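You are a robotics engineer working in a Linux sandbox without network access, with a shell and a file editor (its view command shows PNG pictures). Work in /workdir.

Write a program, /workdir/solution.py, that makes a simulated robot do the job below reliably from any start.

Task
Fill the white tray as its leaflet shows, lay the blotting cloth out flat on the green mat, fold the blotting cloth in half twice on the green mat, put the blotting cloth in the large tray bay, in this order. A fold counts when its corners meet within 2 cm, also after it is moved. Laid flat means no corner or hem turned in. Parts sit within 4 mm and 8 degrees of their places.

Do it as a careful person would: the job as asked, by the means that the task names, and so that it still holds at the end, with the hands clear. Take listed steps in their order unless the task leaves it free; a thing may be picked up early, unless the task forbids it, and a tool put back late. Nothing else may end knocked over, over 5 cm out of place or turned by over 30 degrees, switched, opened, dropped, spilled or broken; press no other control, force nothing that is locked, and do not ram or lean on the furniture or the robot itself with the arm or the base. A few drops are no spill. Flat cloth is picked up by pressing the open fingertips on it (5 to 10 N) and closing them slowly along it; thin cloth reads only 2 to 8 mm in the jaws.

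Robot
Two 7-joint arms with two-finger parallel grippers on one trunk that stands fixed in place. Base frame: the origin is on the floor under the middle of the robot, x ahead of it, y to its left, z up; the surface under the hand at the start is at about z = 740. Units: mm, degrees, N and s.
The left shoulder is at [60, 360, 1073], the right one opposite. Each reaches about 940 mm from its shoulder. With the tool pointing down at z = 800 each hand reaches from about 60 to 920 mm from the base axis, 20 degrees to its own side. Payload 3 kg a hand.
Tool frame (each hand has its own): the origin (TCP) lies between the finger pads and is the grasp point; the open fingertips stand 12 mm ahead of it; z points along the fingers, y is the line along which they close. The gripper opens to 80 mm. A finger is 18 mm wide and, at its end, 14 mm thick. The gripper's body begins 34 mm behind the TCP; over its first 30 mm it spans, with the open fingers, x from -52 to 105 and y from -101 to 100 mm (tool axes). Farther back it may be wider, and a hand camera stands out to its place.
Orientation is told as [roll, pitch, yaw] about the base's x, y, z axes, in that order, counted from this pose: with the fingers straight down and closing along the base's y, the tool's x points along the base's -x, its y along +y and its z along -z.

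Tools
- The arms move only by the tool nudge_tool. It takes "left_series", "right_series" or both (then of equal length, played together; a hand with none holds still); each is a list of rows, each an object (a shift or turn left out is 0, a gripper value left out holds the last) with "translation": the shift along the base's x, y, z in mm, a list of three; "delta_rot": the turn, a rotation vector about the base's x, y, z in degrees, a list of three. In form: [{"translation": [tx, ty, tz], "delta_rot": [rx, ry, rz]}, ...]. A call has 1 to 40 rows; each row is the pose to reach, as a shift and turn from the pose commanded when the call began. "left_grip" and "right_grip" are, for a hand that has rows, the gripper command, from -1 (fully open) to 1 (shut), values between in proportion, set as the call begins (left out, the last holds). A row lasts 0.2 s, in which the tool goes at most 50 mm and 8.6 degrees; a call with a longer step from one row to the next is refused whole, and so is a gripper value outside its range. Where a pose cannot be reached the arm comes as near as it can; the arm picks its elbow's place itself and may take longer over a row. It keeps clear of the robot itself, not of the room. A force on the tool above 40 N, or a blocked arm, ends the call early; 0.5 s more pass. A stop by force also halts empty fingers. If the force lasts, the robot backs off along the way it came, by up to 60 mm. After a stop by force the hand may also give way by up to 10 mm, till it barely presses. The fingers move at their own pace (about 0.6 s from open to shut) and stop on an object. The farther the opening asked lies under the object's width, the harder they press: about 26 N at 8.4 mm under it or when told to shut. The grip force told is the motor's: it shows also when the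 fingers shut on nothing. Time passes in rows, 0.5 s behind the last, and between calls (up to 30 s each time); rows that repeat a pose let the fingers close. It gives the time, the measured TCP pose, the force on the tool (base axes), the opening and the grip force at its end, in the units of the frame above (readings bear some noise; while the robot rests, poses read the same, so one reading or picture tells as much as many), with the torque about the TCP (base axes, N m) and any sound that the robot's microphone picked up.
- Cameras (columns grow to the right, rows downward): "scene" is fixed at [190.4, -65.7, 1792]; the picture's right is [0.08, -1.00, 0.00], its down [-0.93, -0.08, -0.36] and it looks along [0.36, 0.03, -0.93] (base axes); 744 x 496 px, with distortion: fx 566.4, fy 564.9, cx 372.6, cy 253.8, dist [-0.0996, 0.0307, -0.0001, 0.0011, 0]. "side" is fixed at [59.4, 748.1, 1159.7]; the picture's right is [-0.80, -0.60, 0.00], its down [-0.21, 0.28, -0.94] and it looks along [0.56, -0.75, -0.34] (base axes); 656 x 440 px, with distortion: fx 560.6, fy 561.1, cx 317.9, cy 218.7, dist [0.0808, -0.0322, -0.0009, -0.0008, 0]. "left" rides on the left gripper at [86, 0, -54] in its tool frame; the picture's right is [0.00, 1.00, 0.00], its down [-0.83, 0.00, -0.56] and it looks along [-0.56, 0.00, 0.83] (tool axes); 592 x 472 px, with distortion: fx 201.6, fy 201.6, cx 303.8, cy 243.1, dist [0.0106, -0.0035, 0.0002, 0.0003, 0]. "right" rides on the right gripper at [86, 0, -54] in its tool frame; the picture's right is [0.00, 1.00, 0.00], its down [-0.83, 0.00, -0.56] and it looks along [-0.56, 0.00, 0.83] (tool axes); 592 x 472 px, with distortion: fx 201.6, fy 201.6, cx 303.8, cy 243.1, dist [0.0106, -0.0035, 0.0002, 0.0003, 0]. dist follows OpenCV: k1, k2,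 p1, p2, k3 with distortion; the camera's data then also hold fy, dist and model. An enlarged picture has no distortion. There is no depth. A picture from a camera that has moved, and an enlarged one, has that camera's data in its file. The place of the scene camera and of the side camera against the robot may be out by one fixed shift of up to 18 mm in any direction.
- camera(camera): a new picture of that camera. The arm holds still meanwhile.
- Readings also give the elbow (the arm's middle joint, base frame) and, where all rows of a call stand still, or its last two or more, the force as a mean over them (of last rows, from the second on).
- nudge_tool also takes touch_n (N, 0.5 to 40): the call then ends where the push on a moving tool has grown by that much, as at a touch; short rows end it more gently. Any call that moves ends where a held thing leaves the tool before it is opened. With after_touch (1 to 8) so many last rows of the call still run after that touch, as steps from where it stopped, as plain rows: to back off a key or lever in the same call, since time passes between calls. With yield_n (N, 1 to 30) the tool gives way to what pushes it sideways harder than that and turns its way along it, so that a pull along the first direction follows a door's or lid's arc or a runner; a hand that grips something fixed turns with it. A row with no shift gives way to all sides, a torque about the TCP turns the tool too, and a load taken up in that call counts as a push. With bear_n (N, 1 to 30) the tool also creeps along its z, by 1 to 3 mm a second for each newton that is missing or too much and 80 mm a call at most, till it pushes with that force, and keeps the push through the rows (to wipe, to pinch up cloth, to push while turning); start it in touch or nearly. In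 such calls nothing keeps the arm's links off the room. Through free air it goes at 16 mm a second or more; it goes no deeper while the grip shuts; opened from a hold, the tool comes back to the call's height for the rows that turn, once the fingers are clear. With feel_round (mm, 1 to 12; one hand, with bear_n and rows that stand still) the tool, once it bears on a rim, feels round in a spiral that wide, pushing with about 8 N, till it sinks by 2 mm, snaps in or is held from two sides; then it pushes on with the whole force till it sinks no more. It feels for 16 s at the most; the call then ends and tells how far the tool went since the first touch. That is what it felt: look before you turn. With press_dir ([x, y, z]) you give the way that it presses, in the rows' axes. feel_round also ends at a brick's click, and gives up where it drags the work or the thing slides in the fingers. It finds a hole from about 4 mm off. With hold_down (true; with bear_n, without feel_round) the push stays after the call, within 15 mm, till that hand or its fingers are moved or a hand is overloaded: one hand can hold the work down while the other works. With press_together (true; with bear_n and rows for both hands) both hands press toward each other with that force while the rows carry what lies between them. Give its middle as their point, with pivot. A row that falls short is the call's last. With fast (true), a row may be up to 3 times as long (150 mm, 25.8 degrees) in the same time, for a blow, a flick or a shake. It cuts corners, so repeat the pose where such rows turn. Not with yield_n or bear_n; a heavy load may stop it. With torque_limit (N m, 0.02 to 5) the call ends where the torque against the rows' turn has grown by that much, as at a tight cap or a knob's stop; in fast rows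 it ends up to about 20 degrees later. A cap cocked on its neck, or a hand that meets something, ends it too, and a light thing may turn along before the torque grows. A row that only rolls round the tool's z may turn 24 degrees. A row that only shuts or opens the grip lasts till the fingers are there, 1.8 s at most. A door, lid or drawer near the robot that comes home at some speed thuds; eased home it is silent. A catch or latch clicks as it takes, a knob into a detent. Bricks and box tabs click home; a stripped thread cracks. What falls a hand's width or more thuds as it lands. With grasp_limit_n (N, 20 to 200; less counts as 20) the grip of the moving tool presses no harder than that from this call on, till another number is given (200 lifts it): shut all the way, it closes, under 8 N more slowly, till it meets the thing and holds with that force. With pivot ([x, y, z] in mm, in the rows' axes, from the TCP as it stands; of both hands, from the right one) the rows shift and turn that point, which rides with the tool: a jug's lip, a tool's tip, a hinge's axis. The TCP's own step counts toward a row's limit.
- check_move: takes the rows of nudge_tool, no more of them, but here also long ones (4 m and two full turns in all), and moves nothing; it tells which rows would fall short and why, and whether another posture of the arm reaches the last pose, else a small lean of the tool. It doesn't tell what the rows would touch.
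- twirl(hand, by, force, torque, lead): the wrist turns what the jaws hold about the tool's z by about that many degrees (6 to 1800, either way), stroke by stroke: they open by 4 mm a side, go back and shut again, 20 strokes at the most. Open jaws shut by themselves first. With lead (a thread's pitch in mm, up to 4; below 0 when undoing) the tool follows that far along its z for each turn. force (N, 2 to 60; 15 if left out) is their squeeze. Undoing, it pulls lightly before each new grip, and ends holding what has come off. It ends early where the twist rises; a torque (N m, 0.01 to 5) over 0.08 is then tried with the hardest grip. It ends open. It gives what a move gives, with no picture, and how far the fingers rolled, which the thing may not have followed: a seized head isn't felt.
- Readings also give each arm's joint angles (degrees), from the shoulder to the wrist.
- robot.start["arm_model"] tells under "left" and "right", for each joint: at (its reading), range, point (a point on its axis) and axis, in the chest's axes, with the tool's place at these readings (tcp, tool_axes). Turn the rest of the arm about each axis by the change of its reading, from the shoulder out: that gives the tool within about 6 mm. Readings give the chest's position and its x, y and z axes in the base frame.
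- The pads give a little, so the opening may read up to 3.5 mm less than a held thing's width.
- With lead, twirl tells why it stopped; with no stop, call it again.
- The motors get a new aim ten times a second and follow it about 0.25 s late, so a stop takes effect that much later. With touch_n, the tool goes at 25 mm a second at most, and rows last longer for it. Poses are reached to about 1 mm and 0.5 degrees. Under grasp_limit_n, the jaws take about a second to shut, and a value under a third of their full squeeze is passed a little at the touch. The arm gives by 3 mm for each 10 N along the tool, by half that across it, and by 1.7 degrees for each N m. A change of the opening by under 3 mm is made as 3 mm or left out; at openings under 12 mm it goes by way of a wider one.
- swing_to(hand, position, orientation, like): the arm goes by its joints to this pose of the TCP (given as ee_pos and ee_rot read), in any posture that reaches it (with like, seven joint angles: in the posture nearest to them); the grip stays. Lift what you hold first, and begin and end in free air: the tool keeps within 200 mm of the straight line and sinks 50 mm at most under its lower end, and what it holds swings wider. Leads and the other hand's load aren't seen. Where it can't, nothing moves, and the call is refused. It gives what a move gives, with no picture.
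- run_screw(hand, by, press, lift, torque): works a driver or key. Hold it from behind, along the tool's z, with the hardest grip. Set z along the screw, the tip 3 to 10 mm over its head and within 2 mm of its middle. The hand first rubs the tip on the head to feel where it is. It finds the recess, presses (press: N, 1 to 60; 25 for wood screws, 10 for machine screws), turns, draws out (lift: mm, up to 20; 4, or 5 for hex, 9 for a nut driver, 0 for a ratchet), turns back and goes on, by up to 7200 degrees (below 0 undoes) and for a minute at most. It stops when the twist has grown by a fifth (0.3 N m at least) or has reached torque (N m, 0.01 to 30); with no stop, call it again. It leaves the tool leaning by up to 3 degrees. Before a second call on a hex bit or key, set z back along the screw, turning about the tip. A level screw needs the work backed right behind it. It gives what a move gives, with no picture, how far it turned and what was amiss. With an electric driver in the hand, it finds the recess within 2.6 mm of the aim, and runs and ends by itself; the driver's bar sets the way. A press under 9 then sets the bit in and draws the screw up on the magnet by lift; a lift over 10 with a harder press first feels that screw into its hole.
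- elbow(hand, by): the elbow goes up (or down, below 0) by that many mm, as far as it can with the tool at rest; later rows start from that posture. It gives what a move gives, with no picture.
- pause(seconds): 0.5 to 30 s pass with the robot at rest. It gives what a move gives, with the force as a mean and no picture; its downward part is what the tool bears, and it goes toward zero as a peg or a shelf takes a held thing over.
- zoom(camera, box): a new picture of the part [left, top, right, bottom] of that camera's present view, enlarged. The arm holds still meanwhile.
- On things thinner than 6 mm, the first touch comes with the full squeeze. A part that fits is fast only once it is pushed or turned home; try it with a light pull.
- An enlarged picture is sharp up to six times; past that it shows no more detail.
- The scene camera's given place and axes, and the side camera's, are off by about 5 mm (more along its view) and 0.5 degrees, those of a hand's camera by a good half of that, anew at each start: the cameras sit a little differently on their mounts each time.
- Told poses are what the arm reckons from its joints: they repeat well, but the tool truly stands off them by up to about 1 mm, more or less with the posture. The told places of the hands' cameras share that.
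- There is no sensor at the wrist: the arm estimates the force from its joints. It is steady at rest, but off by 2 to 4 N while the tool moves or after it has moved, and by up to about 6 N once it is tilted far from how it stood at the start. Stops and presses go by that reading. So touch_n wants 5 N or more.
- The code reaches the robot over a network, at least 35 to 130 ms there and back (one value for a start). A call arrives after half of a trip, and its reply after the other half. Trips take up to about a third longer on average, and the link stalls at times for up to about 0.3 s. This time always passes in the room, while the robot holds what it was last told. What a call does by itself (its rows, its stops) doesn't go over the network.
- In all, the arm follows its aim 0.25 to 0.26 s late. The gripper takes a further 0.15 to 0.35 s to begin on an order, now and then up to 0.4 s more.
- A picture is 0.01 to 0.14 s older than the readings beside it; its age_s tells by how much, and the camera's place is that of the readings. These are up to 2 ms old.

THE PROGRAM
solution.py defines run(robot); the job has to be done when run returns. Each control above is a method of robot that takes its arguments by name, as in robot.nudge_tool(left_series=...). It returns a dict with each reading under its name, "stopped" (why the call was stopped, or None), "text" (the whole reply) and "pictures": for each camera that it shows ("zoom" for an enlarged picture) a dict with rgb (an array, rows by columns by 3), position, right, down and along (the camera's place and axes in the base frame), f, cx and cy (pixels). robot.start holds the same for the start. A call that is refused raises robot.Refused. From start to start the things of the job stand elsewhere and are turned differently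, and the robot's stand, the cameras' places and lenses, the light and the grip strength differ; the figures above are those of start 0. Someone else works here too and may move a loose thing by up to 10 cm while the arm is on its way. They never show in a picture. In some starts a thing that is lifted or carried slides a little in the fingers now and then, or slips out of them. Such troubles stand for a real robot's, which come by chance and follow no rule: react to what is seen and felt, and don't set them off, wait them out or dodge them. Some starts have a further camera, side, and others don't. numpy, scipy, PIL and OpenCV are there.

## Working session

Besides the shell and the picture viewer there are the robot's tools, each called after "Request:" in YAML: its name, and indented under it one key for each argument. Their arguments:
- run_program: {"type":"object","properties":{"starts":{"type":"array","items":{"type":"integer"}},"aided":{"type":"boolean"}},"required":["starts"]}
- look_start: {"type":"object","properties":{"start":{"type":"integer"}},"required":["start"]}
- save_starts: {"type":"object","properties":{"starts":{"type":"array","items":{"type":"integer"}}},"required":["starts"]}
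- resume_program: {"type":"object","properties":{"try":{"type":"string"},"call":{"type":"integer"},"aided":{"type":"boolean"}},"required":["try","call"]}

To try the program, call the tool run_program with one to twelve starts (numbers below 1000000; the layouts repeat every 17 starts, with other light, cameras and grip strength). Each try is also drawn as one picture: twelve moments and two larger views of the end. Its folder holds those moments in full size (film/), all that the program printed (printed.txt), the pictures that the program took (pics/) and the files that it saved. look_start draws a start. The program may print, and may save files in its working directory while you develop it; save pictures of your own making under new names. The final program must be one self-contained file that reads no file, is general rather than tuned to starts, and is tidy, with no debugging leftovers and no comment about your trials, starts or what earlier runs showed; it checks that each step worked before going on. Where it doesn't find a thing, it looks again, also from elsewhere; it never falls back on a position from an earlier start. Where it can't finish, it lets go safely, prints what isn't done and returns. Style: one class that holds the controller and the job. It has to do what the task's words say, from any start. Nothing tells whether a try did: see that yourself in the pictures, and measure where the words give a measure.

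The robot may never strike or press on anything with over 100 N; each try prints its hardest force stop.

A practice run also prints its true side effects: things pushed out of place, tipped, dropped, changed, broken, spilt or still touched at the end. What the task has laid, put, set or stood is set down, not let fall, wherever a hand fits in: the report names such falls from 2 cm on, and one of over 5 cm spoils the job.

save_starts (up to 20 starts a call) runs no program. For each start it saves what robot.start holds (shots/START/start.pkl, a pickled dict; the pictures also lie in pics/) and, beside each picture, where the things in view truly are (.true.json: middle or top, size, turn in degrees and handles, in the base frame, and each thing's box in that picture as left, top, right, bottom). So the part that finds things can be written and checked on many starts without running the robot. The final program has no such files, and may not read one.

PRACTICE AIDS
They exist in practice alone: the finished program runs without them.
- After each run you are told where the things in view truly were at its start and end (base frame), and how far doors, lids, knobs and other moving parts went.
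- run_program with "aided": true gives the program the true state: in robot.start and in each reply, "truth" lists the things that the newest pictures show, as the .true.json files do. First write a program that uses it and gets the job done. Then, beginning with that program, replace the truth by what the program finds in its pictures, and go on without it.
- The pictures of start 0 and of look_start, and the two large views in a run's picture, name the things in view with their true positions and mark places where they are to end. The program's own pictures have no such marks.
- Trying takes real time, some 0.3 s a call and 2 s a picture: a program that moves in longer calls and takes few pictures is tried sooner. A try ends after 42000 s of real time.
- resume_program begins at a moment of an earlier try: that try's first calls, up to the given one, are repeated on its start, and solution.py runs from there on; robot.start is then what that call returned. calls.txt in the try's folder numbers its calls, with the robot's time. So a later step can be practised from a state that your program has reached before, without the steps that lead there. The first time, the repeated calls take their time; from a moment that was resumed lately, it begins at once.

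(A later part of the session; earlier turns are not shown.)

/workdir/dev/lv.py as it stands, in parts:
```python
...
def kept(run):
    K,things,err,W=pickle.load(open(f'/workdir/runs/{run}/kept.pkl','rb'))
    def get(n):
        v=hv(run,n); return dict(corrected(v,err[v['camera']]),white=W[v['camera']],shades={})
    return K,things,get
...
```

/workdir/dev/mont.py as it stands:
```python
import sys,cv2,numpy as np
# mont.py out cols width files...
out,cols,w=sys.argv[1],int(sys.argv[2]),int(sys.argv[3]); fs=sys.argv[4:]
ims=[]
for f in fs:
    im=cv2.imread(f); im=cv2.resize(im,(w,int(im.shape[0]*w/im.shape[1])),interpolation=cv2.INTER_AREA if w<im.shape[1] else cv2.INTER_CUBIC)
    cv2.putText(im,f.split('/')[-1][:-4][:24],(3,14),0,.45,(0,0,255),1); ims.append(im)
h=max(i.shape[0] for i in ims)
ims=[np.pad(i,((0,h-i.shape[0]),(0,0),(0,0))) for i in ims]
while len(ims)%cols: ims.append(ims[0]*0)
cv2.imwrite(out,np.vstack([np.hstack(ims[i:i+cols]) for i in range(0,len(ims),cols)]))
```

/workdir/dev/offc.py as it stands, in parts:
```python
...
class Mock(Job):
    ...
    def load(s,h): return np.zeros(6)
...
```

Request:
run_program:
  starts: [0,1,2,3,5,7,9,10,12,13,14,15]
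  aided: true

```text
start 0: the program ran to its end; ended at 326 s after 168 calls; force stops 1, the hardest at 59 N; side effects: none; picture: runs/057_start0/film.png
truly, at the start (base frame, mm): build-up tray middle [523.0, 42.0, 752.0], turned 110.0 degrees; welled mixing plate middle [729.0, 245.0, 747.0], turned 1.0 degrees; rinsing cup middle [709.0, 353.0, 765.0], turned -118.0 degrees; build-up brush middle [740.0, 14.0, 763.0], turned -89.0 degrees; blotting cloth middle [522.0, 296.0, 742.0], its own corners [[376.0, 333.0, 741.0], [398.0, 206.0, 741.0], [655.0, 198.0, 741.0], [606.0, 227.0, 752.0]], 59% lying open; green mat top [555.0, -255.0, 740.0], turned -90.0 degrees; large tray bay top [472.0, 24.0, 744.0], turned 110.0 degrees; premolar section middle [800.0, -103.0, 762.0], turned -90.0 degrees; premolar die middle [800.0, -144.0, 760.0], turned -90.0 degrees; wooden brush rest middle [739.0, 27.0, 752.0], turned -89.0 degrees; incisor section middle [801.0, -186.0, 763.0], turned -90.0 degrees; molar die middle [800.0, -228.0, 760.0], turned -90.0 degrees; double molar section middle [845.0, -102.0, 762.0], turned -90.0 degrees; canine die middle [845.0, -144.0, 760.0], turned -90.0 degrees; single molar section middle [845.0, -186.0, 762.0], turned -90.0 degrees
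truly, at the end (base frame, mm): build-up tray middle [522.0, 31.0, 752.0], turned 110.0 degrees; welled mixing plate middle [729.0, 245.0, 747.0], turned 1.0 degrees; rinsing cup middle [709.0, 353.0, 765.0], turned -118.0 degrees; build-up brush middle [740.0, 14.0, 763.0], turned -89.0 degrees; blotting cloth middle [454.0, -13.0, 749.0], its own corners [[421.0, -92.0, 746.0], [421.0, -93.0, 745.0], [422.0, -108.0, 757.0], [419.0, -108.0, 745.0]], 29% lying open; green mat top [555.0, -255.0, 740.0], turned -90.0 degrees; large tray bay top [471.0, 12.0, 744.0], turned 110.0 degrees
S 1 1.0 1.008 [103,92,90,92] z 746.0
S 2 [2,5,2] [-1,-6,4] [280,136,277,137]
lv -5 over -4 w 3.8 rel [2,52,26],[2,55,6] | S 3 GAP 16 [[1,6,1],[-3,-9,0],[0,-9,2]] [134,135,146,139] 758.0
STOP ['take_corner', 'again'] t at 59 N (t P 0 24.0 w 3.8 z 0.0 up 15 [13,0,1],[13,0,2],[18,0,-1],[18,0,14] | dn 16  | op 12  | S again GAP 13 [[-2,1,0],[-9,-8,2],[-11,-5,4]] [137,132,150,139] 757.0
  moved [-0. -9.]
cloth share 0.7
P -12 24.0 w 4.2 z -0.1 up 30 [13,-1,3],[12,-1,-5],[23,2,5],[17,2,25] | dn 29  | op 24  | S 4 GAP 19 [[0,1,1],[-2,-15,0],[1,-15,12]] [140,130,150,137] 763.0
  moved [-23.  24.]

start 1: the program ran to its end; ended at 343 s after 168 calls; force stops 0; side effects: none; picture: runs/057_start1/film.png
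truly, at the start (base frame, mm): build-up tray middle [572.0, -49.0, 752.0], turned -157.0 degrees; welled mixing plate middle [748.0, 207.0, 747.0], turned -87.0 degrees; rinsing cup middle [746.0, 304.0, 765.0], turned 85.0 degrees; build-up brush middle [816.0, 158.0, 744.0], turned 83.0 degrees; blotting cloth middle [567.0, 256.0, 742.0], its own corners [[418.0, 282.0, 741.0], [450.0, 156.0, 741.0], [707.0, 168.0, 741.0], [656.0, 193.0, 752.0]], 60% lying open; green mat top [605.0, -305.0, 740.0], turned -90.0 degrees; large tray bay top [593.0, -99.0, 744.0], turned -157.0 degrees; premolar section middle [850.0, -153.0, 762.0], turned -90.0 degrees; premolar die middle [850.0, -194.0, 760.0], turned -90.0 degrees; incisor section middle [851.0, -236.0, 763.0], turned -90.0 degrees; molar die middle [850.0, -278.0, 760.0], turned -90.0 degrees; double molar section middle [895.0, -152.0, 762.0], turned -90.0 degrees; canine die middle [895.0, -194.0, 760.0], turned -90.0 degrees; single molar section middle [895.0, -236.0, 762.0], turned -90.0 degrees; wooden brush rest middle [781.0, 74.0, 752.0], turned -101.0 degrees; die rack middle [895.0, -215.0, 753.0], turned -90.0 degrees
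truly, at the end (base frame, mm): build-up tray middle [584.0, -17.0, 752.0], turned -172.0 degrees; welled mixing plate middle [748.0, 207.0, 747.0], turned -87.0 degrees; rinsing cup middle [746.0, 304.0, 765.0], turned 85.0 degrees; build-up brush middle [816.0, 158.0, 744.0], turned 83.0 degrees; blotting cloth middle [568.0, -89.0, 747.0], its own corners [[519.0, -175.0, 746.0], [515.0, -157.0, 745.0], [518.0, -166.0, 749.0], [518.0, -168.0, 746.0]], 27% lying open; green mat top [605.0, -305.0, 740.0], turned -90.0 degrees; large tray bay top [592.0, -70.0, 744.0], turned -172.0 degrees
S 1 0.98 0.996 [109,92,95,85] z 750.0
S 2 [1,3,1] [0,-9,9] [278,135,277,134]
lv -6 over -4 w 4.0 rel [-2,1,1],[2,0,5] | S 3 GAP 5 [[1,3,1],[-3,2,1],[0,0,4]] [135,135,137,140] 755.0
P -12 24.0 w 4.0 z 0.7 up 20 [14,-2,-1],[24,0,6],[17,0,10],[20,1,18] | dn 19  | op 18  | S again GAP 10 [[-1,-5,2],[0,2,3],[1,4,5]] [140,133,135,141] 755.0
  moved [ 0. -6.]
P 0 24.0 w 4.0 z 0.1 up 12 [9,-1,1],[14,-1,1],[11,0,8],[12,0,13] | dn 13  | op 14  | S 4 GAP 18 [[4,-18,1],[3,-11,1],[3,-9,4]] [142,133,135,138] 761.0
  moved [23. 19.]

start 2: the program ran to its end; ended at 167 s after 77 calls; force stops 0; side effects: none; picture: runs/057_start2/film.png
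truly, at the start (base frame, mm): build-up tray middle [582.0, -47.0, 752.0], turned 15.0 degrees; welled mixing plate middle [757.0, 234.0, 747.0], turned -91.0 degrees; rinsing cup middle [817.0, 324.0, 765.0], turned -179.0 degrees; build-up brush middle [823.0, 192.0, 744.0], turned -97.0 degrees; blotting cloth middle [572.0, 246.0, 742.0], its own corners [[426.0, 283.0, 741.0], [448.0, 156.0, 741.0], [705.0, 148.0, 741.0], [656.0, 177.0, 752.0]], 59% lying open; green mat top [605.0, -305.0, 740.0], turned -90.0 degrees; large tray bay top [568.0, 5.0, 744.0], turned 15.0 degrees; incisor section middle [851.0, -236.0, 763.0], turned -90.0 degrees; premolar die middle [850.0, -194.0, 760.0], turned -90.0 degrees; molar die middle [850.0, -278.0, 760.0], turned -90.0 degrees; premolar section middle [850.0, -153.0, 762.0], turned -90.0 degrees; single molar section middle [895.0, -236.0, 762.0], turned -90.0 degrees; canine die middle [895.0, -194.0, 760.0], turned -90.0 degrees; canine section middle [895.0, -278.0, 763.0], turned -90.0 degrees; double molar section middle [895.0, -152.0, 762.0], turned -90.0 degrees; die rack middle [895.0, -215.0, 753.0], turned -90.0 degrees
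truly, at the end (base frame, mm): build-up tray middle [583.0, -31.0, 752.0], turned 1.0 degrees; welled mixing plate middle [757.0, 234.0, 747.0], turned -91.0 degrees; rinsing cup middle [817.0, 324.0, 765.0], turned -179.0 degrees; build-up brush middle [823.0, 192.0, 744.0], turned -97.0 degrees; blotting cloth middle [539.0, -341.0, 741.0], its own corners [[396.0, -468.0, 741.0], [667.0, -490.0, 741.0], [675.0, -209.0, 741.0], [407.0, -204.0, 741.0]], 100% lying open; green mat top [605.0, -305.0, 740.0], turned -90.0 degrees; large tray bay top [582.0, 23.0, 744.0], turned 1.0 degrees
short 70 S 0 1.0 1.015 [98,92,90,92] z 749.0

start 3: the program ran to its end; ended at 331 s after 166 calls; force stops 0; side effects: none; picture: runs/057_start3/film.png
truly, at the start (base frame, mm): build-up tray middle [418.0, -139.0, 752.0], turned 174.0 degrees; welled mixing plate middle [666.0, 179.0, 747.0], turned 90.0 degrees; rinsing cup middle [685.0, 291.0, 765.0], turned 95.0 degrees; build-up brush middle [669.0, 133.0, 759.0], turned 117.0 degrees; blotting cloth middle [404.0, 193.0, 743.0], its own corners [[260.0, 232.0, 741.0], [279.0, 105.0, 741.0], [535.0, 93.0, 741.0], [487.0, 123.0, 752.0]], 59% lying open; green mat top [455.0, -355.0, 740.0], turned -90.0 degrees; large tray bay top [413.0, -193.0, 744.0], turned 174.0 degrees; wooden brush rest middle [645.0, -23.0, 752.0], turned -90.0 degrees; premolar section middle [700.0, -203.0, 762.0], turned -90.0 degrees; premolar die middle [700.0, -244.0, 760.0], turned -90.0 degrees; incisor section middle [701.0, -286.0, 763.0], turned -90.0 degrees; molar die middle [700.0, -328.0, 760.0], turned -90.0 degrees; double molar section middle [745.0, -202.0, 762.0], turned -90.0 degrees; canine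 die middle [745.0, -244.0, 760.0], turned -90.0 degrees; single molar section middle [745.0, -286.0, 762.0], turned -90.0 degrees; build-up tray leaflet middle [865.0, 75.0, 873.0], turned -96.0 degrees
truly, at the end (base frame, mm): build-up tray middle [418.0, -95.0, 752.0], turned 180.0 degrees; welled mixing plate middle [666.0, 179.0, 747.0], turned 90.0 degrees; rinsing cup middle [685.0, 291.0, 765.0], turned 95.0 degrees; build-up brush middle [669.0, 133.0, 759.0], turned 117.0 degrees; blotting cloth middle [421.0, -152.0, 748.0], its own corners [[364.0, -225.0, 745.0], [365.0, -218.0, 745.0], [356.0, -222.0, 748.0], [351.0, -222.0, 745.0]], 28% lying open; green mat top [455.0, -355.0, 740.0], turned -90.0 degrees; large tray bay top [418.0, -149.0, 744.0], turned 180.0 degrees; ball nut middle [535.0, -727.0, 752.0], turned -90.0 degrees; ball nut middle [535.0, -593.0, 752.0], turned -90.0 degrees; joint cover middle [602.0, -727.0, 747.0], turned -90.0 degrees; joint cover middle [602.0, -593.0, 747.0], turned -90.0 degrees
S 1 1.0 1.005 [99,93,88,92] z 745.0
S 2 [1,2,1] [-12,-11,4] [279,137,277,127]
lv 14 over -8 w 2.9 rel [3,69,16],[18,80,3] | S 3 GAP 13 [[1,2,1],[-9,-3,1],[3,-9,0]] [132,137,143,137] 758.0
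P -12 24.0 w 3.4 z -0.1 up 21 [6,1,-3],[15,0,9],[18,0,8],[18,0,14] | dn 20  | op 15  | S again GAP 13 [[-3,-3,1],[-13,-2,0],[-6,-4,3]] [133,136,148,139] 756.0
  moved [ 3. -5.]
P 0 24.0 w 4.0 z 0.1 up 16 [5,0,0],[11,-1,1],[17,0,5],[16,-2,10] | dn 16  | op 14  | S 4 GAP 15 [[-1,-7,0],[-14,-4,0],[-9,-4,3]] [138,133,146,139] 761.0
  moved [-3.  2.]

start 5: the program ran to its end; ended at 265 s after 131 calls; force stops 0; side effects: none; picture: runs/057_start5/film.png
truly, at the start (base frame, mm): build-up tray middle [523.0, -11.0, 752.0], turned 85.0 degrees; welled mixing plate middle [746.0, 240.0, 747.0], turned -90.0 degrees; rinsing cup middle [715.0, 365.0, 765.0], turned -61.0 degrees; build-up brush middle [758.0, 158.0, 753.0], turned -81.0 degrees; blotting cloth middle [522.0, 296.0, 742.0], its own corners [[376.0, 333.0, 741.0], [398.0, 206.0, 741.0], [655.0, 198.0, 741.0], [606.0, 227.0, 752.0]], 59% lying open; green mat top [555.0, -255.0, 740.0], turned -90.0 degrees; large tray bay top [470.0, -6.0, 744.0], turned 85.0 degrees; premolar section middle [800.0, -103.0, 762.0], turned -90.0 degrees; premolar die middle [800.0, -144.0, 760.0], turned -90.0 degrees; build-up tray leaflet middle [894.0, 176.0, 873.0], turned -88.0 degrees; wooden brush rest middle [745.0, 77.0, 752.0], turned -90.0 degrees; incisor section middle [801.0, -186.0, 763.0], turned -90.0 degrees; molar die middle [800.0, -228.0, 760.0], turned -90.0 degrees; double molar section middle [845.0, -102.0, 762.0], turned -90.0 degrees; canine die middle [845.0, -144.0, 760.0], turned -90.0 degrees; single molar section middle [845.0, -186.0, 762.0], turned -90.0 degrees
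truly, at the end (base frame, mm): build-up tray middle [523.0, -11.0, 752.0], turned 85.0 degrees; welled mixing plate middle [746.0, 240.0, 747.0], turned -90.0 degrees; rinsing cup middle [715.0, 365.0, 765.0], turned -61.0 degrees; build-up brush middle [758.0, 158.0, 753.0], turned -81.0 degrees; blotting cloth middle [517.0, -362.0, 744.0], its own corners [[453.0, -420.0, 746.0], [448.0, -414.0, 741.0], [443.0, -427.0, 751.0], [440.0, -427.0, 745.0]], 28% lying open; green mat top [555.0, -255.0, 740.0], turned -90.0 degrees; large tray bay top [470.0, -6.0, 744.0], turned 85.0 degrees; ball nut middle [635.0, -493.0, 752.0], turned -90.0 degrees; joint cover middle [702.0, -493.0, 747.0], turned -90.0 degrees; ball nut middle [635.0, -627.0, 752.0], turned -90.0 degrees; upper articulator frame middle [697.0, -560.0, 745.0], turned -90.0 degrees; joint cover middle [702.0, -627.0, 747.0], turned -90.0 degrees; numbered cast base middle [840.0, -360.0, 757.0], turned -90.0 degrees; molar die middle [800.0, -228.0, 760.0], turned -90.0 degrees; articulator crossbar middle [820.0, -555.0, 745.0], turned -90.0 degrees; incisor section middle [801.0, -186.0, 763.0], turned -90.0 degrees
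S 1 0.98 1.013 [98,93,90,88] z 746.0
S 2 [1,4,2] [-1,-6,4] [281,135,277,133]
lv -11 over -4 w 3.6 rel [3,54,23],[8,61,6] | S 3 GAP 18 [[0,5,1],[-2,-11,0],[4,-13,1]] [136,135,148,139] 757.0
P 0 28.0 w 5.6 z 0.2 up 27 [9,1,3],[8,1,20],[20,1,22],[17,-7,28] | dn 27  | op 21  | S again GAP 17 [[5,-6,5],[-8,-13,4],[-5,-13,10]] [138,130,151,140] 757.0
  moved [ -0. -10.]
cloth share 0.49
the cloth has been moved

start 7: the program ran to its end; ended at 346 s after 172 calls; force stops 0; side effects: none; picture: runs/057_start7/film.png
truly, at the start (base frame, mm): build-up tray middle [591.0, -134.0, 752.0], turned -156.0 degrees; welled mixing plate middle [820.0, 153.0, 747.0], turned 34.0 degrees; rinsing cup middle [709.0, 309.0, 765.0], turned 28.0 degrees; build-up brush middle [838.0, -40.0, 763.0], turned -116.0 degrees; blotting cloth middle [555.0, 192.0, 743.0], its own corners [[409.0, 230.0, 741.0], [431.0, 101.0, 741.0], [688.0, 95.0, 741.0], [638.0, 123.0, 753.0]], 59% lying open; green mat top [605.0, -355.0, 740.0], turned -90.0 degrees; large tray bay top [614.0, -183.0, 744.0], turned -156.0 degrees; premolar die middle [850.0, -244.0, 760.0], turned -90.0 degrees; premolar section middle [850.0, -203.0, 762.0], turned -90.0 degrees; incisor section middle [851.0, -286.0, 763.0], turned -90.0 degrees; molar die middle [850.0, -328.0, 760.0], turned -90.0 degrees; canine die middle [895.0, -244.0, 760.0], turned -90.0 degrees; double molar section middle [895.0, -202.0, 762.0], turned -90.0 degrees; single molar section middle [895.0, -286.0, 762.0], turned -90.0 degrees; die rack middle [895.0, -265.0, 753.0], turned -90.0 degrees; canine section middle [895.0, -328.0, 763.0], turned -90.0 degrees
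truly, at the end (base frame, mm): build-up tray middle [591.0, -92.0, 752.0], turned -175.0 degrees; welled mixing plate middle [820.0, 153.0, 747.0], turned 34.0 degrees; rinsing cup middle [709.0, 309.0, 765.0], turned 28.0 degrees; build-up brush middle [838.0, -40.0, 763.0], turned -116.0 degrees; blotting cloth middle [597.0, -147.0, 748.0], its own corners [[527.0, -211.0, 746.0], [530.0, -206.0, 745.0], [528.0, -207.0, 760.0], [520.0, -206.0, 750.0]], 27% lying open; green mat top [605.0, -355.0, 740.0], turned -90.0 degrees; large tray bay top [596.0, -146.0, 744.0], turned -175.0 degrees
short 50 S 1 0.98 1.02 [103,92,92,88] z 746.0
S 2 [0,2,1] [-12,-10,1] [271,134,278,138]
lv 24 lv 8 over -4 w 2.5 rel [15,65,14],[30,77,4] | S 0 GAP 20 [[1,2,1],[1,-10,4],[14,-13,1]] [137,133,142,136] 757.0
P -12 28.0 w 5.0 z 0.4 up 20 [12,-1,-4],[16,3,-4],[21,-2,8],[12,-1,15] | dn 20  | op 18  | S again GAP 13 [[-2,-6,2],[-13,1,3],[-1,0,6]] [135,146,125,137] 758.0
  moved [-3.  7.]
P 0 28.0 w 3.6 z 0.4 up 26 [9,1,1],[14,1,2],[16,0,18],[10,11,25] | dn 25  | op 19  | S 4 GAP 15 [[-3,-5,1],[-10,0,5],[-2,-1,15]] [135,127,145,138] 762.0
  moved [-0.  1.]

start 9: the program ran to its end; ended at 341 s after 169 calls; force stops 0; side effects: none; picture: runs/057_start9/film.png
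truly, at the start (base frame, mm): build-up tray middle [577.0, -73.0, 752.0], turned -14.0 degrees; welled mixing plate middle [812.0, 237.0, 747.0], turned -107.0 degrees; rinsing cup middle [778.0, 344.0, 765.0], turned -141.0 degrees; build-up brush middle [847.0, 148.0, 744.0], turned 91.0 degrees; blotting cloth middle [562.0, 254.0, 742.0], its own corners [[421.0, 309.0, 741.0], [428.0, 179.0, 741.0], [682.0, 142.0, 741.0], [638.0, 176.0, 752.0]], 59% lying open; green mat top [605.0, -305.0, 740.0], turned -90.0 degrees; large tray bay top [591.0, -20.0, 744.0], turned -14.0 degrees; premolar section middle [850.0, -153.0, 762.0], turned -90.0 degrees; premolar die middle [850.0, -194.0, 760.0], turned -90.0 degrees; incisor section middle [851.0, -236.0, 763.0], turned -90.0 degrees; molar die middle [850.0, -278.0, 760.0], turned -90.0 degrees; wooden brush rest middle [795.0, 27.0, 752.0], turned -90.0 degrees; double molar section middle [895.0, -152.0, 762.0], turned -90.0 degrees; canine die middle [895.0, -194.0, 760.0], turned -90.0 degrees; single molar section middle [895.0, -236.0, 762.0], turned -90.0 degrees; die rack middle [895.0, -215.0, 753.0], turned -90.0 degrees
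truly, at the end (base frame, mm): build-up tray middle [578.0, -34.0, 752.0], turned 1.0 degrees; welled mixing plate middle [812.0, 237.0, 747.0], turned -107.0 degrees; rinsing cup middle [778.0, 344.0, 765.0], turned -141.0 degrees; build-up brush middle [847.0, 148.0, 744.0], turned 91.0 degrees; blotting cloth middle [574.0, 21.0, 748.0], its own corners [[513.0, -57.0, 746.0], [519.0, -53.0, 745.0], [512.0, -47.0, 751.0], [512.0, -49.0, 746.0]], 27% lying open; green mat top [605.0, -305.0, 740.0], turned -90.0 degrees; large tray bay top [578.0, 20.0, 744.0], turned 1.0 degrees
short 70 S 1 1.0 1.011 [104,93,93,87] z 747.0
S 2 [1,4,1] [-3,-7,6] [279,135,277,132]
lv 12 over -8 w 3.4 rel [-1,5,2],[2,5,5] | S 3 GAP 7 [[1,5,1],[-1,6,2],[2,6,3]] [138,132,137,140] 756.0
P 0 28.0 w 4.2 z 0.9 up 14 [16,0,17],[25,-1,19],[20,1,20],[20,7,28] | dn 14  | op 14  | S again GAP 12 [[-5,0,1],[-3,6,2],[-4,10,5]] [134,132,138,140] 756.0
  moved [-1. -7.]
P -12 28.0 w 4.3 z -0.2 up 21 [19,0,2],[27,-4,7],[20,0,9],[19,12,18] | dn 21  | op 18  | S 4 GAP 11 [[-6,-4,1],[-7,4,1],[-7,6,6]] [136,134,137,140] 761.0
  moved [-2. -0.]

start 10: the program ran to its end; ended at 337 s after 172 calls; force stops 3, the hardest at 69 N; side effects: none; picture: runs/057_start10/film.png
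truly, at the start (base frame, mm): build-up tray middle [529.0, -44.0, 752.0], turned 89.0 degrees; welled mixing plate middle [750.0, 101.0, 747.0], turned -105.0 degrees; rinsing cup middle [703.0, 217.0, 765.0], turned 73.0 degrees; build-up brush middle [779.0, 215.0, 744.0], turned 101.0 degrees; blotting cloth middle [522.0, 196.0, 742.0], its own corners [[376.0, 233.0, 741.0], [398.0, 106.0, 741.0], [655.0, 98.0, 741.0], [606.0, 127.0, 752.0]], 59% lying open; green mat top [555.0, -355.0, 740.0], turned -90.0 degrees; large tray bay top [475.0, -43.0, 744.0], turned 89.0 degrees; premolar section middle [800.0, -203.0, 762.0], turned -90.0 degrees; premolar die middle [800.0, -244.0, 760.0], turned -90.0 degrees; wooden brush rest middle [745.0, -23.0, 752.0], turned -90.0 degrees; incisor section middle [801.0, -286.0, 763.0], turned -90.0 degrees; molar die middle [800.0, -328.0, 760.0], turned -90.0 degrees
truly, at the end (base frame, mm): build-up tray middle [516.0, -63.0, 752.0], turned 89.0 degrees; welled mixing plate middle [750.0, 101.0, 747.0], turned -105.0 degrees; rinsing cup middle [703.0, 217.0, 765.0], turned 73.0 degrees; build-up brush middle [779.0, 215.0, 744.0], turned 101.0 degrees; blotting cloth middle [460.0, -55.0, 748.0], its own corners [[398.0, -119.0, 745.0], [401.0, -115.0, 745.0], [392.0, -128.0, 748.0], [387.0, -124.0, 745.0]], 28% lying open; green mat top [555.0, -355.0, 740.0], turned -90.0 degrees; large tray bay top [462.0, -62.0, 744.0], turned 89.0 degrees
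S 1 0.99 1.008 [98,93,90,96] z 750.0
S 2 [-1,2,0] [-7,-9,0] [279,137,278,130]
lv -1 over -8 w 2.2 rel [1,-17,0],[40,63,13] | S 3 GAP 19 [[-1,1,0],[-3,-16,0],[8,-16,1]] [143,135,150,139] 756.0
P -12 28.0 w 3.6 z 1.0 up 30 [1,0,-1],[8,1,1],[26,4,16],[22,0,8] | dn 30  | op 23  | S again GAP 21 [[-3,-3,0],[-19,-10,0],[-13,-11,1]] [138,133,153,142] 756.0
  moved [-1. -2.]
STOP ['take_corner', 'put_away'] t at 40 N (t STOP ['take_corner', 'put_away'] t at 69 N (t STOP ['press', 'take_corner'] t at 40 N (t P 0 28.0 w 4.0 z 0.1 up 26 [1,0,0],[6,1,0],[14,1,1],[21,0,16] | dn 25  | op 21  | S 4 GAP 17 [[-3,-4,0],[-14,-9,0],[-9,-13,3]] [137,130,154,140] 759.0
  moved [5. 1.]

start 12: the program ran to its end; ended at 329 s after 164 calls; force stops 0; side effects: none; picture: runs/057_start12/film.png
truly, at the start (base frame, mm): build-up tray middle [508.0, 62.0, 752.0], turned 163.0 degrees; welled mixing plate middle [711.0, 270.0, 747.0], turned 176.0 degrees; rinsing cup middle [763.0, 403.0, 765.0], turned -57.0 degrees; build-up brush middle [771.0, 117.0, 763.0], turned -108.0 degrees; blotting cloth middle [500.0, 361.0, 743.0], its own corners [[359.0, 408.0, 741.0], [371.0, 277.0, 741.0], [625.0, 253.0, 741.0], [578.0, 286.0, 752.0]], 60% lying open; green mat top [555.0, -205.0, 740.0], turned -90.0 degrees; large tray bay top [492.0, 10.0, 744.0], turned 163.0 degrees; incisor section middle [801.0, -136.0, 763.0], turned -90.0 degrees; premolar die middle [800.0, -94.0, 760.0], turned -90.0 degrees; molar die middle [800.0, -178.0, 760.0], turned -90.0 degrees; premolar section middle [800.0, -53.0, 762.0], turned -90.0 degrees; single molar section middle [845.0, -136.0, 762.0], turned -90.0 degrees; canine die middle [845.0, -94.0, 760.0], turned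 -90.0 degrees; canine section middle [845.0, -178.0, 763.0], turned -90.0 degrees; double molar section middle [845.0, -52.0, 762.0], turned -90.0 degrees; die rack middle [845.0, -115.0, 753.0], turned -90.0 degrees
truly, at the end (base frame, mm): build-up tray middle [508.0, 80.0, 752.0], turned 173.0 degrees; welled mixing plate middle [711.0, 270.0, 747.0], turned 176.0 degrees; rinsing cup middle [763.0, 403.0, 765.0], turned -57.0 degrees; build-up brush middle [771.0, 117.0, 763.0], turned -108.0 degrees; blotting cloth middle [470.0, -7.0, 754.0], its own corners [[394.0, -57.0, 749.0], [499.0, 138.0, 759.0], [395.0, -51.0, 745.0], [399.0, -58.0, 745.0]], 28% lying open; green mat top [555.0, -205.0, 740.0], turned -90.0 degrees; large tray bay top [502.0, 27.0, 744.0], turned 173.0 degrees
S 1 0.98 1.015 [98,93,87,92] z 749.0
S 2 [-23,11,0] [-2,4,4] [272,135,274,138]
lv 7 over -4 w 2.9 rel [-23,0,1],[-18,26,2] | S 3 GAP 27 [[-24,12,0],[-24,1,2],[-20,17,4]] [133,132,139,141] 759.0
P 0 24.0 w 3.2 z 0.1 up 242 [26,34,-211],[13,1,14],[16,0,12],[5,-3,27] | dn 117  | op 116  | S again GAP 122 [[-1,-115,8],[-2,-122,6],[-7,-109,6]] [126,147,66,158] 770.0
  moved [-31. -45.]
P -12 24.0 w 4.0 z 0.0 up 201 [-53,49,-182],[21,0,-1],[22,1,-4],[19,1,-2] | dn 225  | op 225  | S 0 GAP 222 [[-105,-195,-10],[-100,-196,-14],[-104,-189,-14]] [228,135,182,25] 773.0
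  moved [ 15. -10.]

start 13: the program ran to its end; ended at 335 s after 174 calls; force stops 4, the hardest at 52 N; side effects: none; picture: runs/057_start13/film.png
truly, at the start (base frame, mm): build-up tray middle [472.0, 48.0, 752.0], turned 28.0 degrees; welled mixing plate middle [705.0, 303.0, 747.0], turned -78.0 degrees; rinsing cup middle [669.0, 415.0, 765.0], turned -75.0 degrees; build-up brush middle [733.0, 176.0, 744.0], turned 84.0 degrees; blotting cloth middle [481.0, 355.0, 742.0], its own corners [[337.0, 399.0, 741.0], [354.0, 270.0, 741.0], [610.0, 251.0, 741.0], [562.0, 282.0, 752.0]], 60% lying open; green mat top [505.0, -205.0, 740.0], turned -90.0 degrees; large tray bay top [447.0, 95.0, 744.0], turned 28.0 degrees; wooden brush rest middle [695.0, 127.0, 752.0], turned -90.0 degrees; build-up tray leaflet middle [870.0, 233.0, 873.0], turned -91.0 degrees
truly, at the end (base frame, mm): build-up tray middle [473.0, 72.0, 752.0], turned 9.0 degrees; welled mixing plate middle [705.0, 303.0, 747.0], turned -78.0 degrees; rinsing cup middle [669.0, 415.0, 765.0], turned -75.0 degrees; build-up brush middle [733.0, 176.0, 744.0], turned 84.0 degrees; blotting cloth middle [439.0, 89.0, 750.0], its own corners [[389.0, 16.0, 745.0], [415.0, 27.0, 745.0], [382.0, 19.0, 745.0], [383.0, 16.0, 744.0]], 27% lying open; green mat top [505.0, -205.0, 740.0], turned -90.0 degrees; large tray bay top [465.0, 126.0, 744.0], turned 9.0 degrees; ball nut middle [585.0, -577.0, 752.0], turned -90.0 degrees
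S 1 0.98 1.0 [98,92,90,92] z 746.0
S 2 [1,0,1] [-3,-7,3] [276,134,277,131]
lv -6 over -4 w 4.0 rel [3,-11,0],[5,-10,3] | S 3 GAP 11 [[2,-1,1],[1,-11,0],[3,-10,3]] [136,132,140,138] 757.0
P -12 24.0 w 4.4 z 0.7 up 27 [9,-1,-3],[17,-2,-6],[21,-6,4],[22,9,19] | dn 27  | op 24  | S again GAP 36 [[-26,-13,0],[-32,-15,0],[-35,-6,5]] [139,133,147,139] 756.0
  moved [-15. -18.]
STOP ['take_corner', 'put_away'] t at 40 N (t STOP ['take_corner', 'put_away'] t at 52 N (t STOP ['take_corner', 'put_away'] t at 46 N (t STOP ['take_corner', 'put_away'] t at 45 N (t P 0 24.0 w 4.6 z 0.7 up 20 [-1,0,0],[12,-1,2],[17,1,4],[17,2,10] | dn 21  | op 25  | S 4 GAP 34 [[-26,-11,0],[-32,-11,-1],[-33,-8,0]] [133,144,119,139] 763.0
  moved [-26. -26.]

start 14: the program ran to its end; ended at 317 s after 151 calls; force stops 0; side effects: none; picture: runs/057_start14/film.png
truly, at the start (base frame, mm): build-up tray middle [515.0, -18.0, 752.0], turned -90.0 degrees; welled mixing plate middle [719.0, 164.0, 747.0], turned -109.0 degrees; rinsing cup middle [754.0, 265.0, 765.0], turned 149.0 degrees; build-up brush middle [743.0, -4.0, 763.0], turned -84.0 degrees; blotting cloth middle [537.0, 209.0, 743.0], its own corners [[391.0, 241.0, 741.0], [417.0, 114.0, 741.0], [672.0, 116.0, 741.0], [624.0, 144.0, 752.0]], 60% lying open; green mat top [555.0, -355.0, 740.0], turned -90.0 degrees; large tray bay top [569.0, -18.0, 744.0], turned -90.0 degrees; premolar die middle [800.0, -244.0, 760.0], turned -90.0 degrees; incisor section middle [801.0, -286.0, 763.0], turned -90.0 degrees; premolar section middle [800.0, -203.0, 762.0], turned -90.0 degrees; molar die middle [800.0, -328.0, 760.0], turned -90.0 degrees; single molar section middle [845.0, -286.0, 762.0], turned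 -90.0 degrees; canine die middle [845.0, -244.0, 760.0], turned -90.0 degrees; double molar section middle [845.0, -202.0, 762.0], turned -90.0 degrees; canine section middle [845.0, -328.0, 763.0], turned -90.0 degrees; die rack middle [845.0, -265.0, 753.0], turned -90.0 degrees
truly, at the end (base frame, mm): build-up tray middle [515.0, -18.0, 752.0], turned -90.0 degrees; welled mixing plate middle [719.0, 164.0, 747.0], turned -109.0 degrees; rinsing cup middle [754.0, 265.0, 765.0], turned 149.0 degrees; build-up brush middle [743.0, -4.0, 763.0], turned -84.0 degrees; blotting cloth middle [567.0, -13.0, 747.0], its own corners [[500.0, -86.0, 750.0], [499.0, -75.0, 745.0], [497.0, -72.0, 750.0], [497.0, -76.0, 746.0]], 27% lying open; green mat top [555.0, -355.0, 740.0], turned -90.0 degrees; large tray bay top [569.0, -18.0, 744.0], turned -90.0 degrees
S 1 0.98 1.01 [103,93,92,98] z 747.0
S 2 [0,4,2] [-2,-5,8] [278,137,278,134]
lv 7 over -8 w 3.8 rel [-6,5,1],[-4,8,5] | S 3 GAP 10 [[0,5,1],[-7,5,1],[-5,8,4]] [134,135,137,142] 756.0
P 0 24.0 w 4.1 z 0.4 up 28 [8,0,0],[15,1,14],[15,-1,15],[9,5,28] | dn 28  | op 23  | S again GAP 15 [[0,-9,4],[-3,-2,4],[-2,5,8]] [145,131,139,143] 755.0
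  moved [ 4. -4.]
P -12 24.0 w 5.2 z 1.0 up 15 [7,1,-2],[20,0,5],[14,1,5],[15,2,9] | dn 16  | op 16  | S 4 GAP 14 [[1,-11,5],[-2,-1,1],[-2,3,5]] [144,128,140,142] 760.0
  moved [-2.  5.]

start 15: the program ran to its end; ended at 321 s after 163 calls; force stops 2, the hardest at 40 N; side effects: none; picture: runs/057_start15/film.png
truly, at the start (base frame, mm): build-up tray middle [574.0, -115.0, 752.0], turned 2.0 degrees; welled mixing plate middle [762.0, 104.0, 753.0], turned 171.0 degrees; rinsing cup middle [727.0, 219.0, 765.0], turned -79.0 degrees; build-up brush middle [784.0, 53.0, 745.0], turned 76.0 degrees; blotting cloth middle [504.0, 161.0, 743.0], its own corners [[359.0, 203.0, 741.0], [377.0, 74.0, 741.0], [633.0, 59.0, 741.0], [585.0, 90.0, 753.0]], 60% lying open; green mat top [555.0, -405.0, 740.0], turned -90.0 degrees; large tray bay top [572.0, -61.0, 744.0], turned 2.0 degrees; premolar die middle [800.0, -294.0, 760.0], turned -90.0 degrees; incisor section middle [801.0, -336.0, 763.0], turned -90.0 degrees; premolar section middle [800.0, -252.0, 762.0], turned -90.0 degrees; molar die middle [800.0, -378.0, 760.0], turned -90.0 degrees; single molar section middle [845.0, -336.0, 762.0], turned -90.0 degrees; canine die middle [845.0, -294.0, 760.0], turned -90.0 degrees; double molar section middle [845.0, -252.0, 762.0], turned -90.0 degrees; canine section middle [845.0, -378.0, 763.0], turned -90.0 degrees; wooden brush rest middle [739.0, -85.0, 752.0], turned -95.0 degrees
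truly, at the end (base frame, mm): build-up tray middle [574.0, -115.0, 752.0], turned 2.0 degrees; welled mixing plate middle [762.0, 104.0, 753.0], turned 171.0 degrees; rinsing cup middle [727.0, 219.0, 765.0], turned -79.0 degrees; build-up brush middle [784.0, 53.0, 745.0], turned 76.0 degrees; blotting cloth middle [567.0, -58.0, 748.0], its own corners [[500.0, -133.0, 749.0], [500.0, -120.0, 745.0], [500.0, -120.0, 751.0], [499.0, -123.0, 747.0]], 26% lying open; green mat top [555.0, -405.0, 740.0], turned -90.0 degrees; large tray bay top [572.0, -61.0, 744.0], turned 2.0 degrees
short 50 S 1 0.99 1.013 [101,93,92,88] z 745.0
S 2 [1,2,1] [-7,-8,0] [281,136,277,127]
lv 7 over -8 w 3.9 rel [0,2,4],[7,1,3] | S 3 GAP 7 [[1,4,1],[-1,2,3],[6,0,3]] [137,131,137,140] 755.0
P -12 24.0 w 4.4 z 0.2 up 17 [14,1,-1],[23,8,7],[22,-4,6],[24,-2,13] | dn 18  | op 15  | S again GAP 10 [[-2,-9,5],[-4,-1,4],[0,-1,7]] [141,127,136,141] 760.0
  moved [-0. -7.]
STOP ['take_corner', 'put_away'] t at 40 N (t STOP ['take_corner', 'put_away'] t at 40 N (t P 0 24.0 w 4.4 z -0.3 up 19 [9,1,3],[24,-2,8],[15,1,9],[16,0,21] | dn 20  | op 17  | S 4 GAP 14 [[0,-13,4],[-1,-3,2],[0,0,6]] [146,128,136,139] 763.0
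  moved [-3.  2.]
```

```bash
cd /workdir
python3 dev/topv.py /tmp/a.png 0 3 057_start12 051_start12 052_start12;  python3 dev/topv.py /tmp/b.png 1 3 057_start12 051_start12 052_start12; python3 -c "
import cv2,numpy as np
cv2.imwrite('/tmp/a.png',np.vstack([cv2.imread('/tmp/a.png'),cv2.imread('/tmp/b.png')]))"; python3 - <<'E'
import pickle,numpy as np
for r in ('057','051','052'):
    k=pickle.load(open(f'/workdir/runs/{r}_start12/kept.pkl','rb'))
    for t in k[0][:2]: print(r,t[2]['own_corners'])
    print(k[1]['tray'][0],k[1]['mat'][0])
E
```

```text
057 [[406.0, -399.0, 741.0], [676.0, -382.0, 742.0], [650.0, -106.0, 741.0], [384.0, -135.0, 747.0]]
057 [[442.0, -391.0, 741.0], [465.0, -402.0, 741.0], [433.0, -125.0, 741.0], [431.0, -121.0, 745.0]]
[509.42681137  79.33395559 740.        ] [ 558.03804706 -205.53659105  740.0000003 ]
051 [[400.0, -396.0, 741.0], [672.0, -386.0, 742.0], [655.0, -110.0, 741.0], [383.0, -134.0, 741.0]]
051 [[432.0, -382.0, 741.0], [483.0, -375.0, 741.0], [431.0, -121.0, 741.0], [429.0, -117.0, 741.0]]
[509.86269348  78.88547204 740.        ] [ 557.97214633 -205.475584    740.0000001 ]
052 [[422.0, -401.0, 741.0], [694.0, -380.0, 741.0], [662.0, -103.0, 741.0], [398.0, -138.0, 748.0]]
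052 [[433.0, -382.0, 744.0], [431.0, -385.0, 741.0], [430.0, -107.0, 741.0], [429.0, -113.0, 748.0]]
[509.48660804  78.72224425 740.        ] [ 558.04516095 -205.48986686  739.9999955 ]
```

View /tmp/a.png

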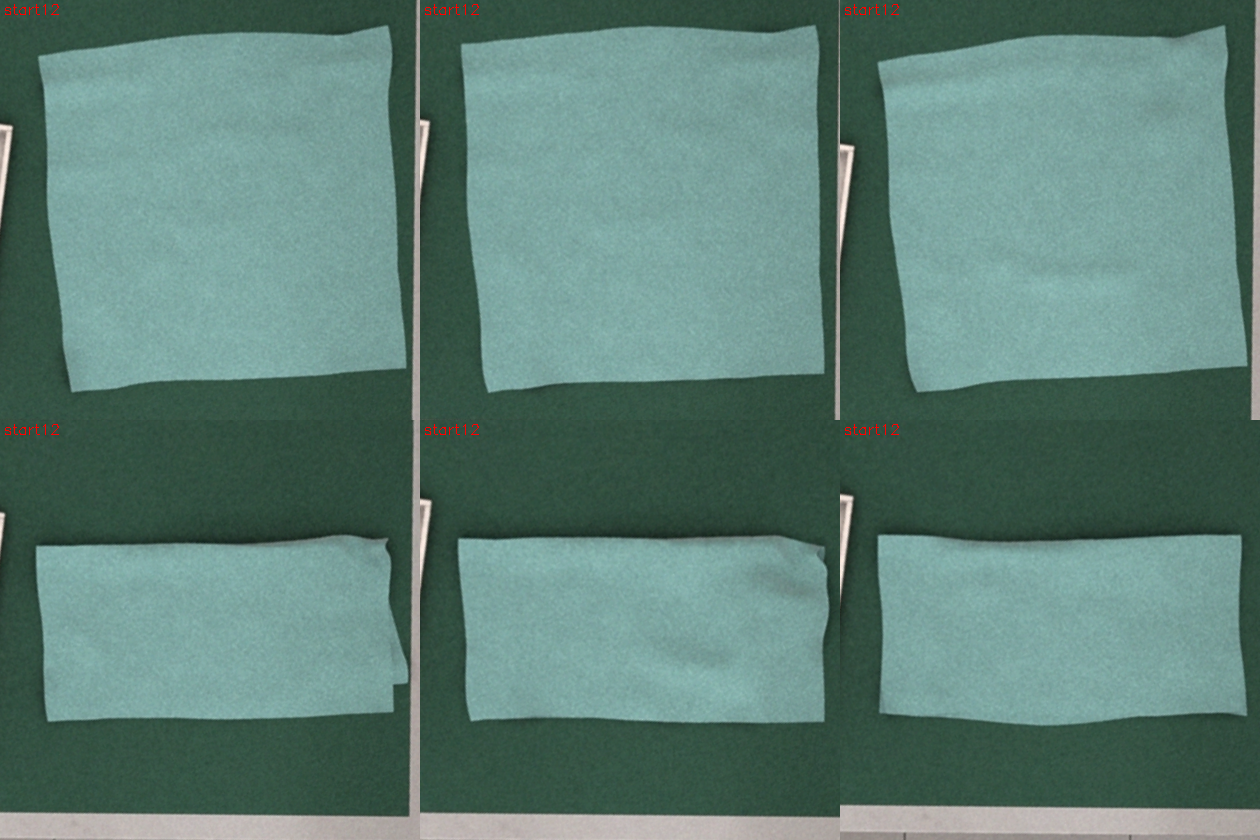

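```bash
cd /workdir && ls runs/057_start12/film runs/051_start12/film; sed -n 72,96p runs/057_start12/calls.txt | tr '\n' ';'; grep -v '^$' runs/051_start12/printed.txt | head -5 | cut -c1-200; ls runs/057_start12/pics | tr '\n' ' ' | sed 's/[0-9]*_[a-z]*.json//g'
```

```text
runs/051_start12/film:
00_0s.png
01_15s.png
02_41s.png
03_65s.png
04_86s.png
05_106s.png
06_145s.png
07_161s.png
08_187s.png
09_224s.png
10_265s.png
11_281s.png

runs/057_start12/film:
00_0s.png
01_20s.png
02_39s.png
03_71s.png
04_91s.png
05_127s.png
06_152s.png
07_179s.png
08_207s.png
09_246s.png
10_289s.png
11_329s.png
72 155.4 s nudge_tool;73 160.0 s nudge_tool;74 160.2 s camera;75 160.3 s camera;76 162.5 s nudge_tool;77 168.1 s nudge_tool;78 168.9 s nudge_tool;79 176.0 s nudge_tool;80 177.6 s nudge_tool;81 179.5 s nudge_tool;82 184.2 s nudge_tool;83 184.4 s zoom;84 184.6 s camera;85 188.8 s nudge_tool;86 188.9 s camera;87 190.3 s nudge_tool;88 191.5 s nudge_tool;89 192.9 s nudge_tool;90 194.1 s nudge_tool;91 195.9 s nudge_tool;92 196.8 s nudge_tool;93 197.6 s nudge_tool;94 205.4 s nudge_tool;95 207.2 s nudge_tool;96 208.7 s nudge_tool;S 1 0.98 1.02 [96,93,87,92] z 747.0
S 2 [-51,-7,0] [-2,4,0] [266,131,274,136]
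lv -11 over 8 w 7.2 lo 0 [-36,49,8],[-39,45,9] | rel 2 [-43,-21,1],[-41,-8,2] | un 5 [-42,-19,1],[-41,-6,3] | un 6 [-43,-17,2],[-43,-4,3] | S 3 GAP 53 [[-53,-1,1],[-43,-17,2],[-43,-4,3]] [134,135,139,
S 4 GAP 101 [[-19,-93,0],[-21,-99,0],[-16,-92,5]] [179,133,142,123] 770.0
 000_left.png  000_right.png  000_scene.png  000_side.png  004_scene.png  006_left.png  009_left.png  011_left.png  015_right.png  018_right.png  020_right.png  025_zoom.png  026_zoom.png  027_zoom.png  029_zoom.png  030_zoom.png  031_zoom.png  034_left.png  037_zoom.png  038_zoom.png  039_zoom.png  040_zoom.png  043_left.png  053_zoom.png  054_zoom.png  055_zoom.png  056_zoom.png  061_right.png  062_left.png  090_zoom.png  091_scene.png  094_right.png  095_left.png  106_zoom.png  107_scene.png  109_right.png  126_right.png  148_zoom.png  149_scene.png  151_right.png  160_right.png  163_right.png  168_right.png  171_zoom.png  172_scene.png  174_right.png  182_right.png  185_right.png  187_right.png  191_right.png  195_zoom.png  196_scene.png 
```

```bash
cd /workdir && python3 dev/mont.py /tmp/a.png 3 640 runs/051_start12/film/07_161s.png runs/057_start12/film/07_179s.png runs/057_start12/pics/094_right.png; grep -n "" runs/051_start12/calls.txt | sed -n 70,82p | tr '\n' ';';  for s in 0 1 5 14; do sed -n 70,84p runs/057_start$s/calls.txt | awk '{printf "%s ", $2-p; p=$2} END{print ""}'; done
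```

```text
70:70 153.2 s camera;71:71 155.4 s nudge_tool;72:72 161.1 s nudge_tool;73:73 161.9 s nudge_tool;74:74 169.0 s nudge_tool;75:75 170.6 s nudge_tool;76:76 172.4 s nudge_tool;77:77 177.2 s nudge_tool;78:78 177.3 s zoom;79:79 177.5 s camera;80:80 181.7 s nudge_tool;81:81 181.8 s camera;82:82 183.2 s nudge_tool;148.4 0.1 3.6 4.7 0.1 0 2.2 5.6 0.8 7.1 1.6 1.7 4.8 0.1 0.1 
157.1 4.3 6.3 0.1 0.1 2.9 5 0.1 0.2 2.2 5.6 0.8 7.1 1.7 1.8 
164.4 0.1 3.9 0.1 1.4 1.2 1.3 1.2 1.8 0.7 0.8 7.8 1.8 1.1 1.2 
167.8 0.2 3.6 0.1 1.6 1.2 1.4 1.2 1.8 0.8 0.8 7.8 1.8 1.6 1.1 
```

View /tmp/a.png

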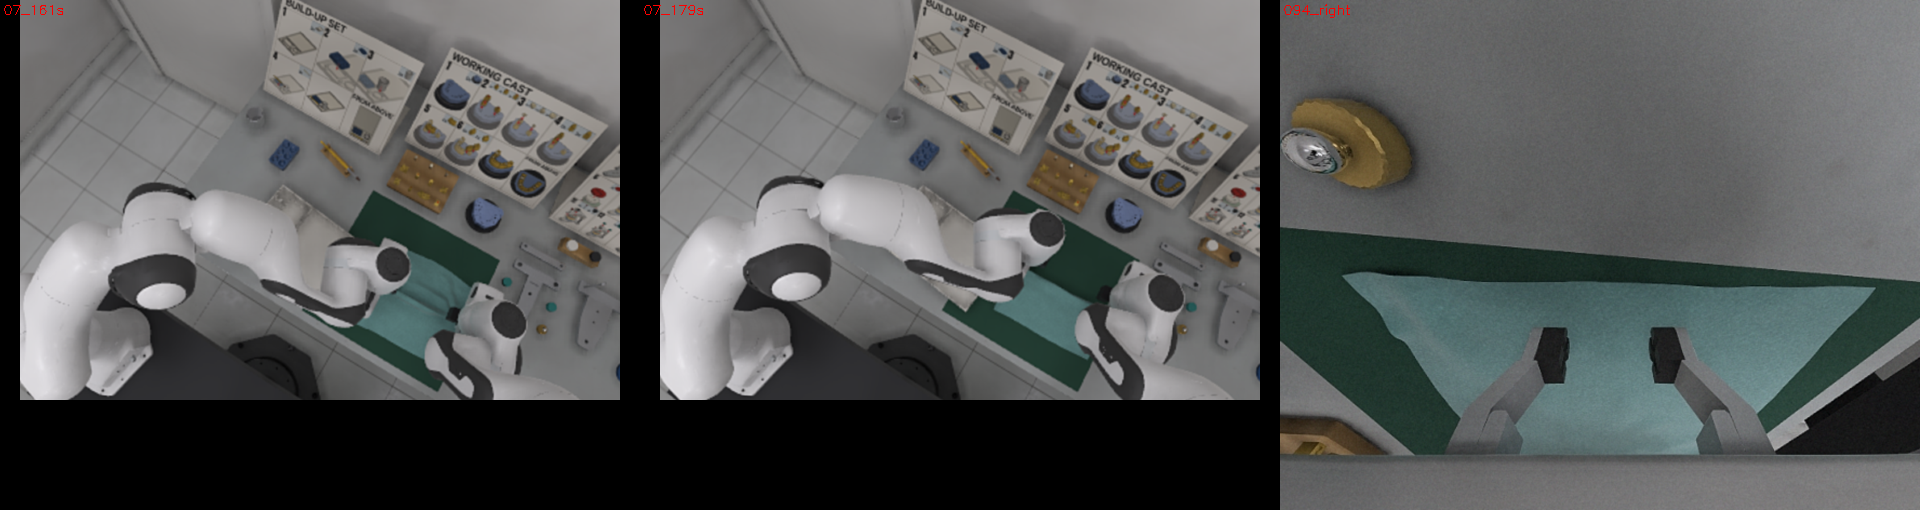

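```bash
cd /workdir && python3 -c "
import cv2
im=cv2.imread('runs/051_start12/film/07_161s.png'); print(im.shape); h,w=im.shape[:2]
cv2.imwrite('/tmp/a.png',cv2.resize(im[int(h*.52):int(h*.98),int(w*.5):int(w*.85)],None,fx=3.2,fy=3.2,interpolation=cv2.INTER_CUBIC))"
```

```text
(400, 640, 3)
```

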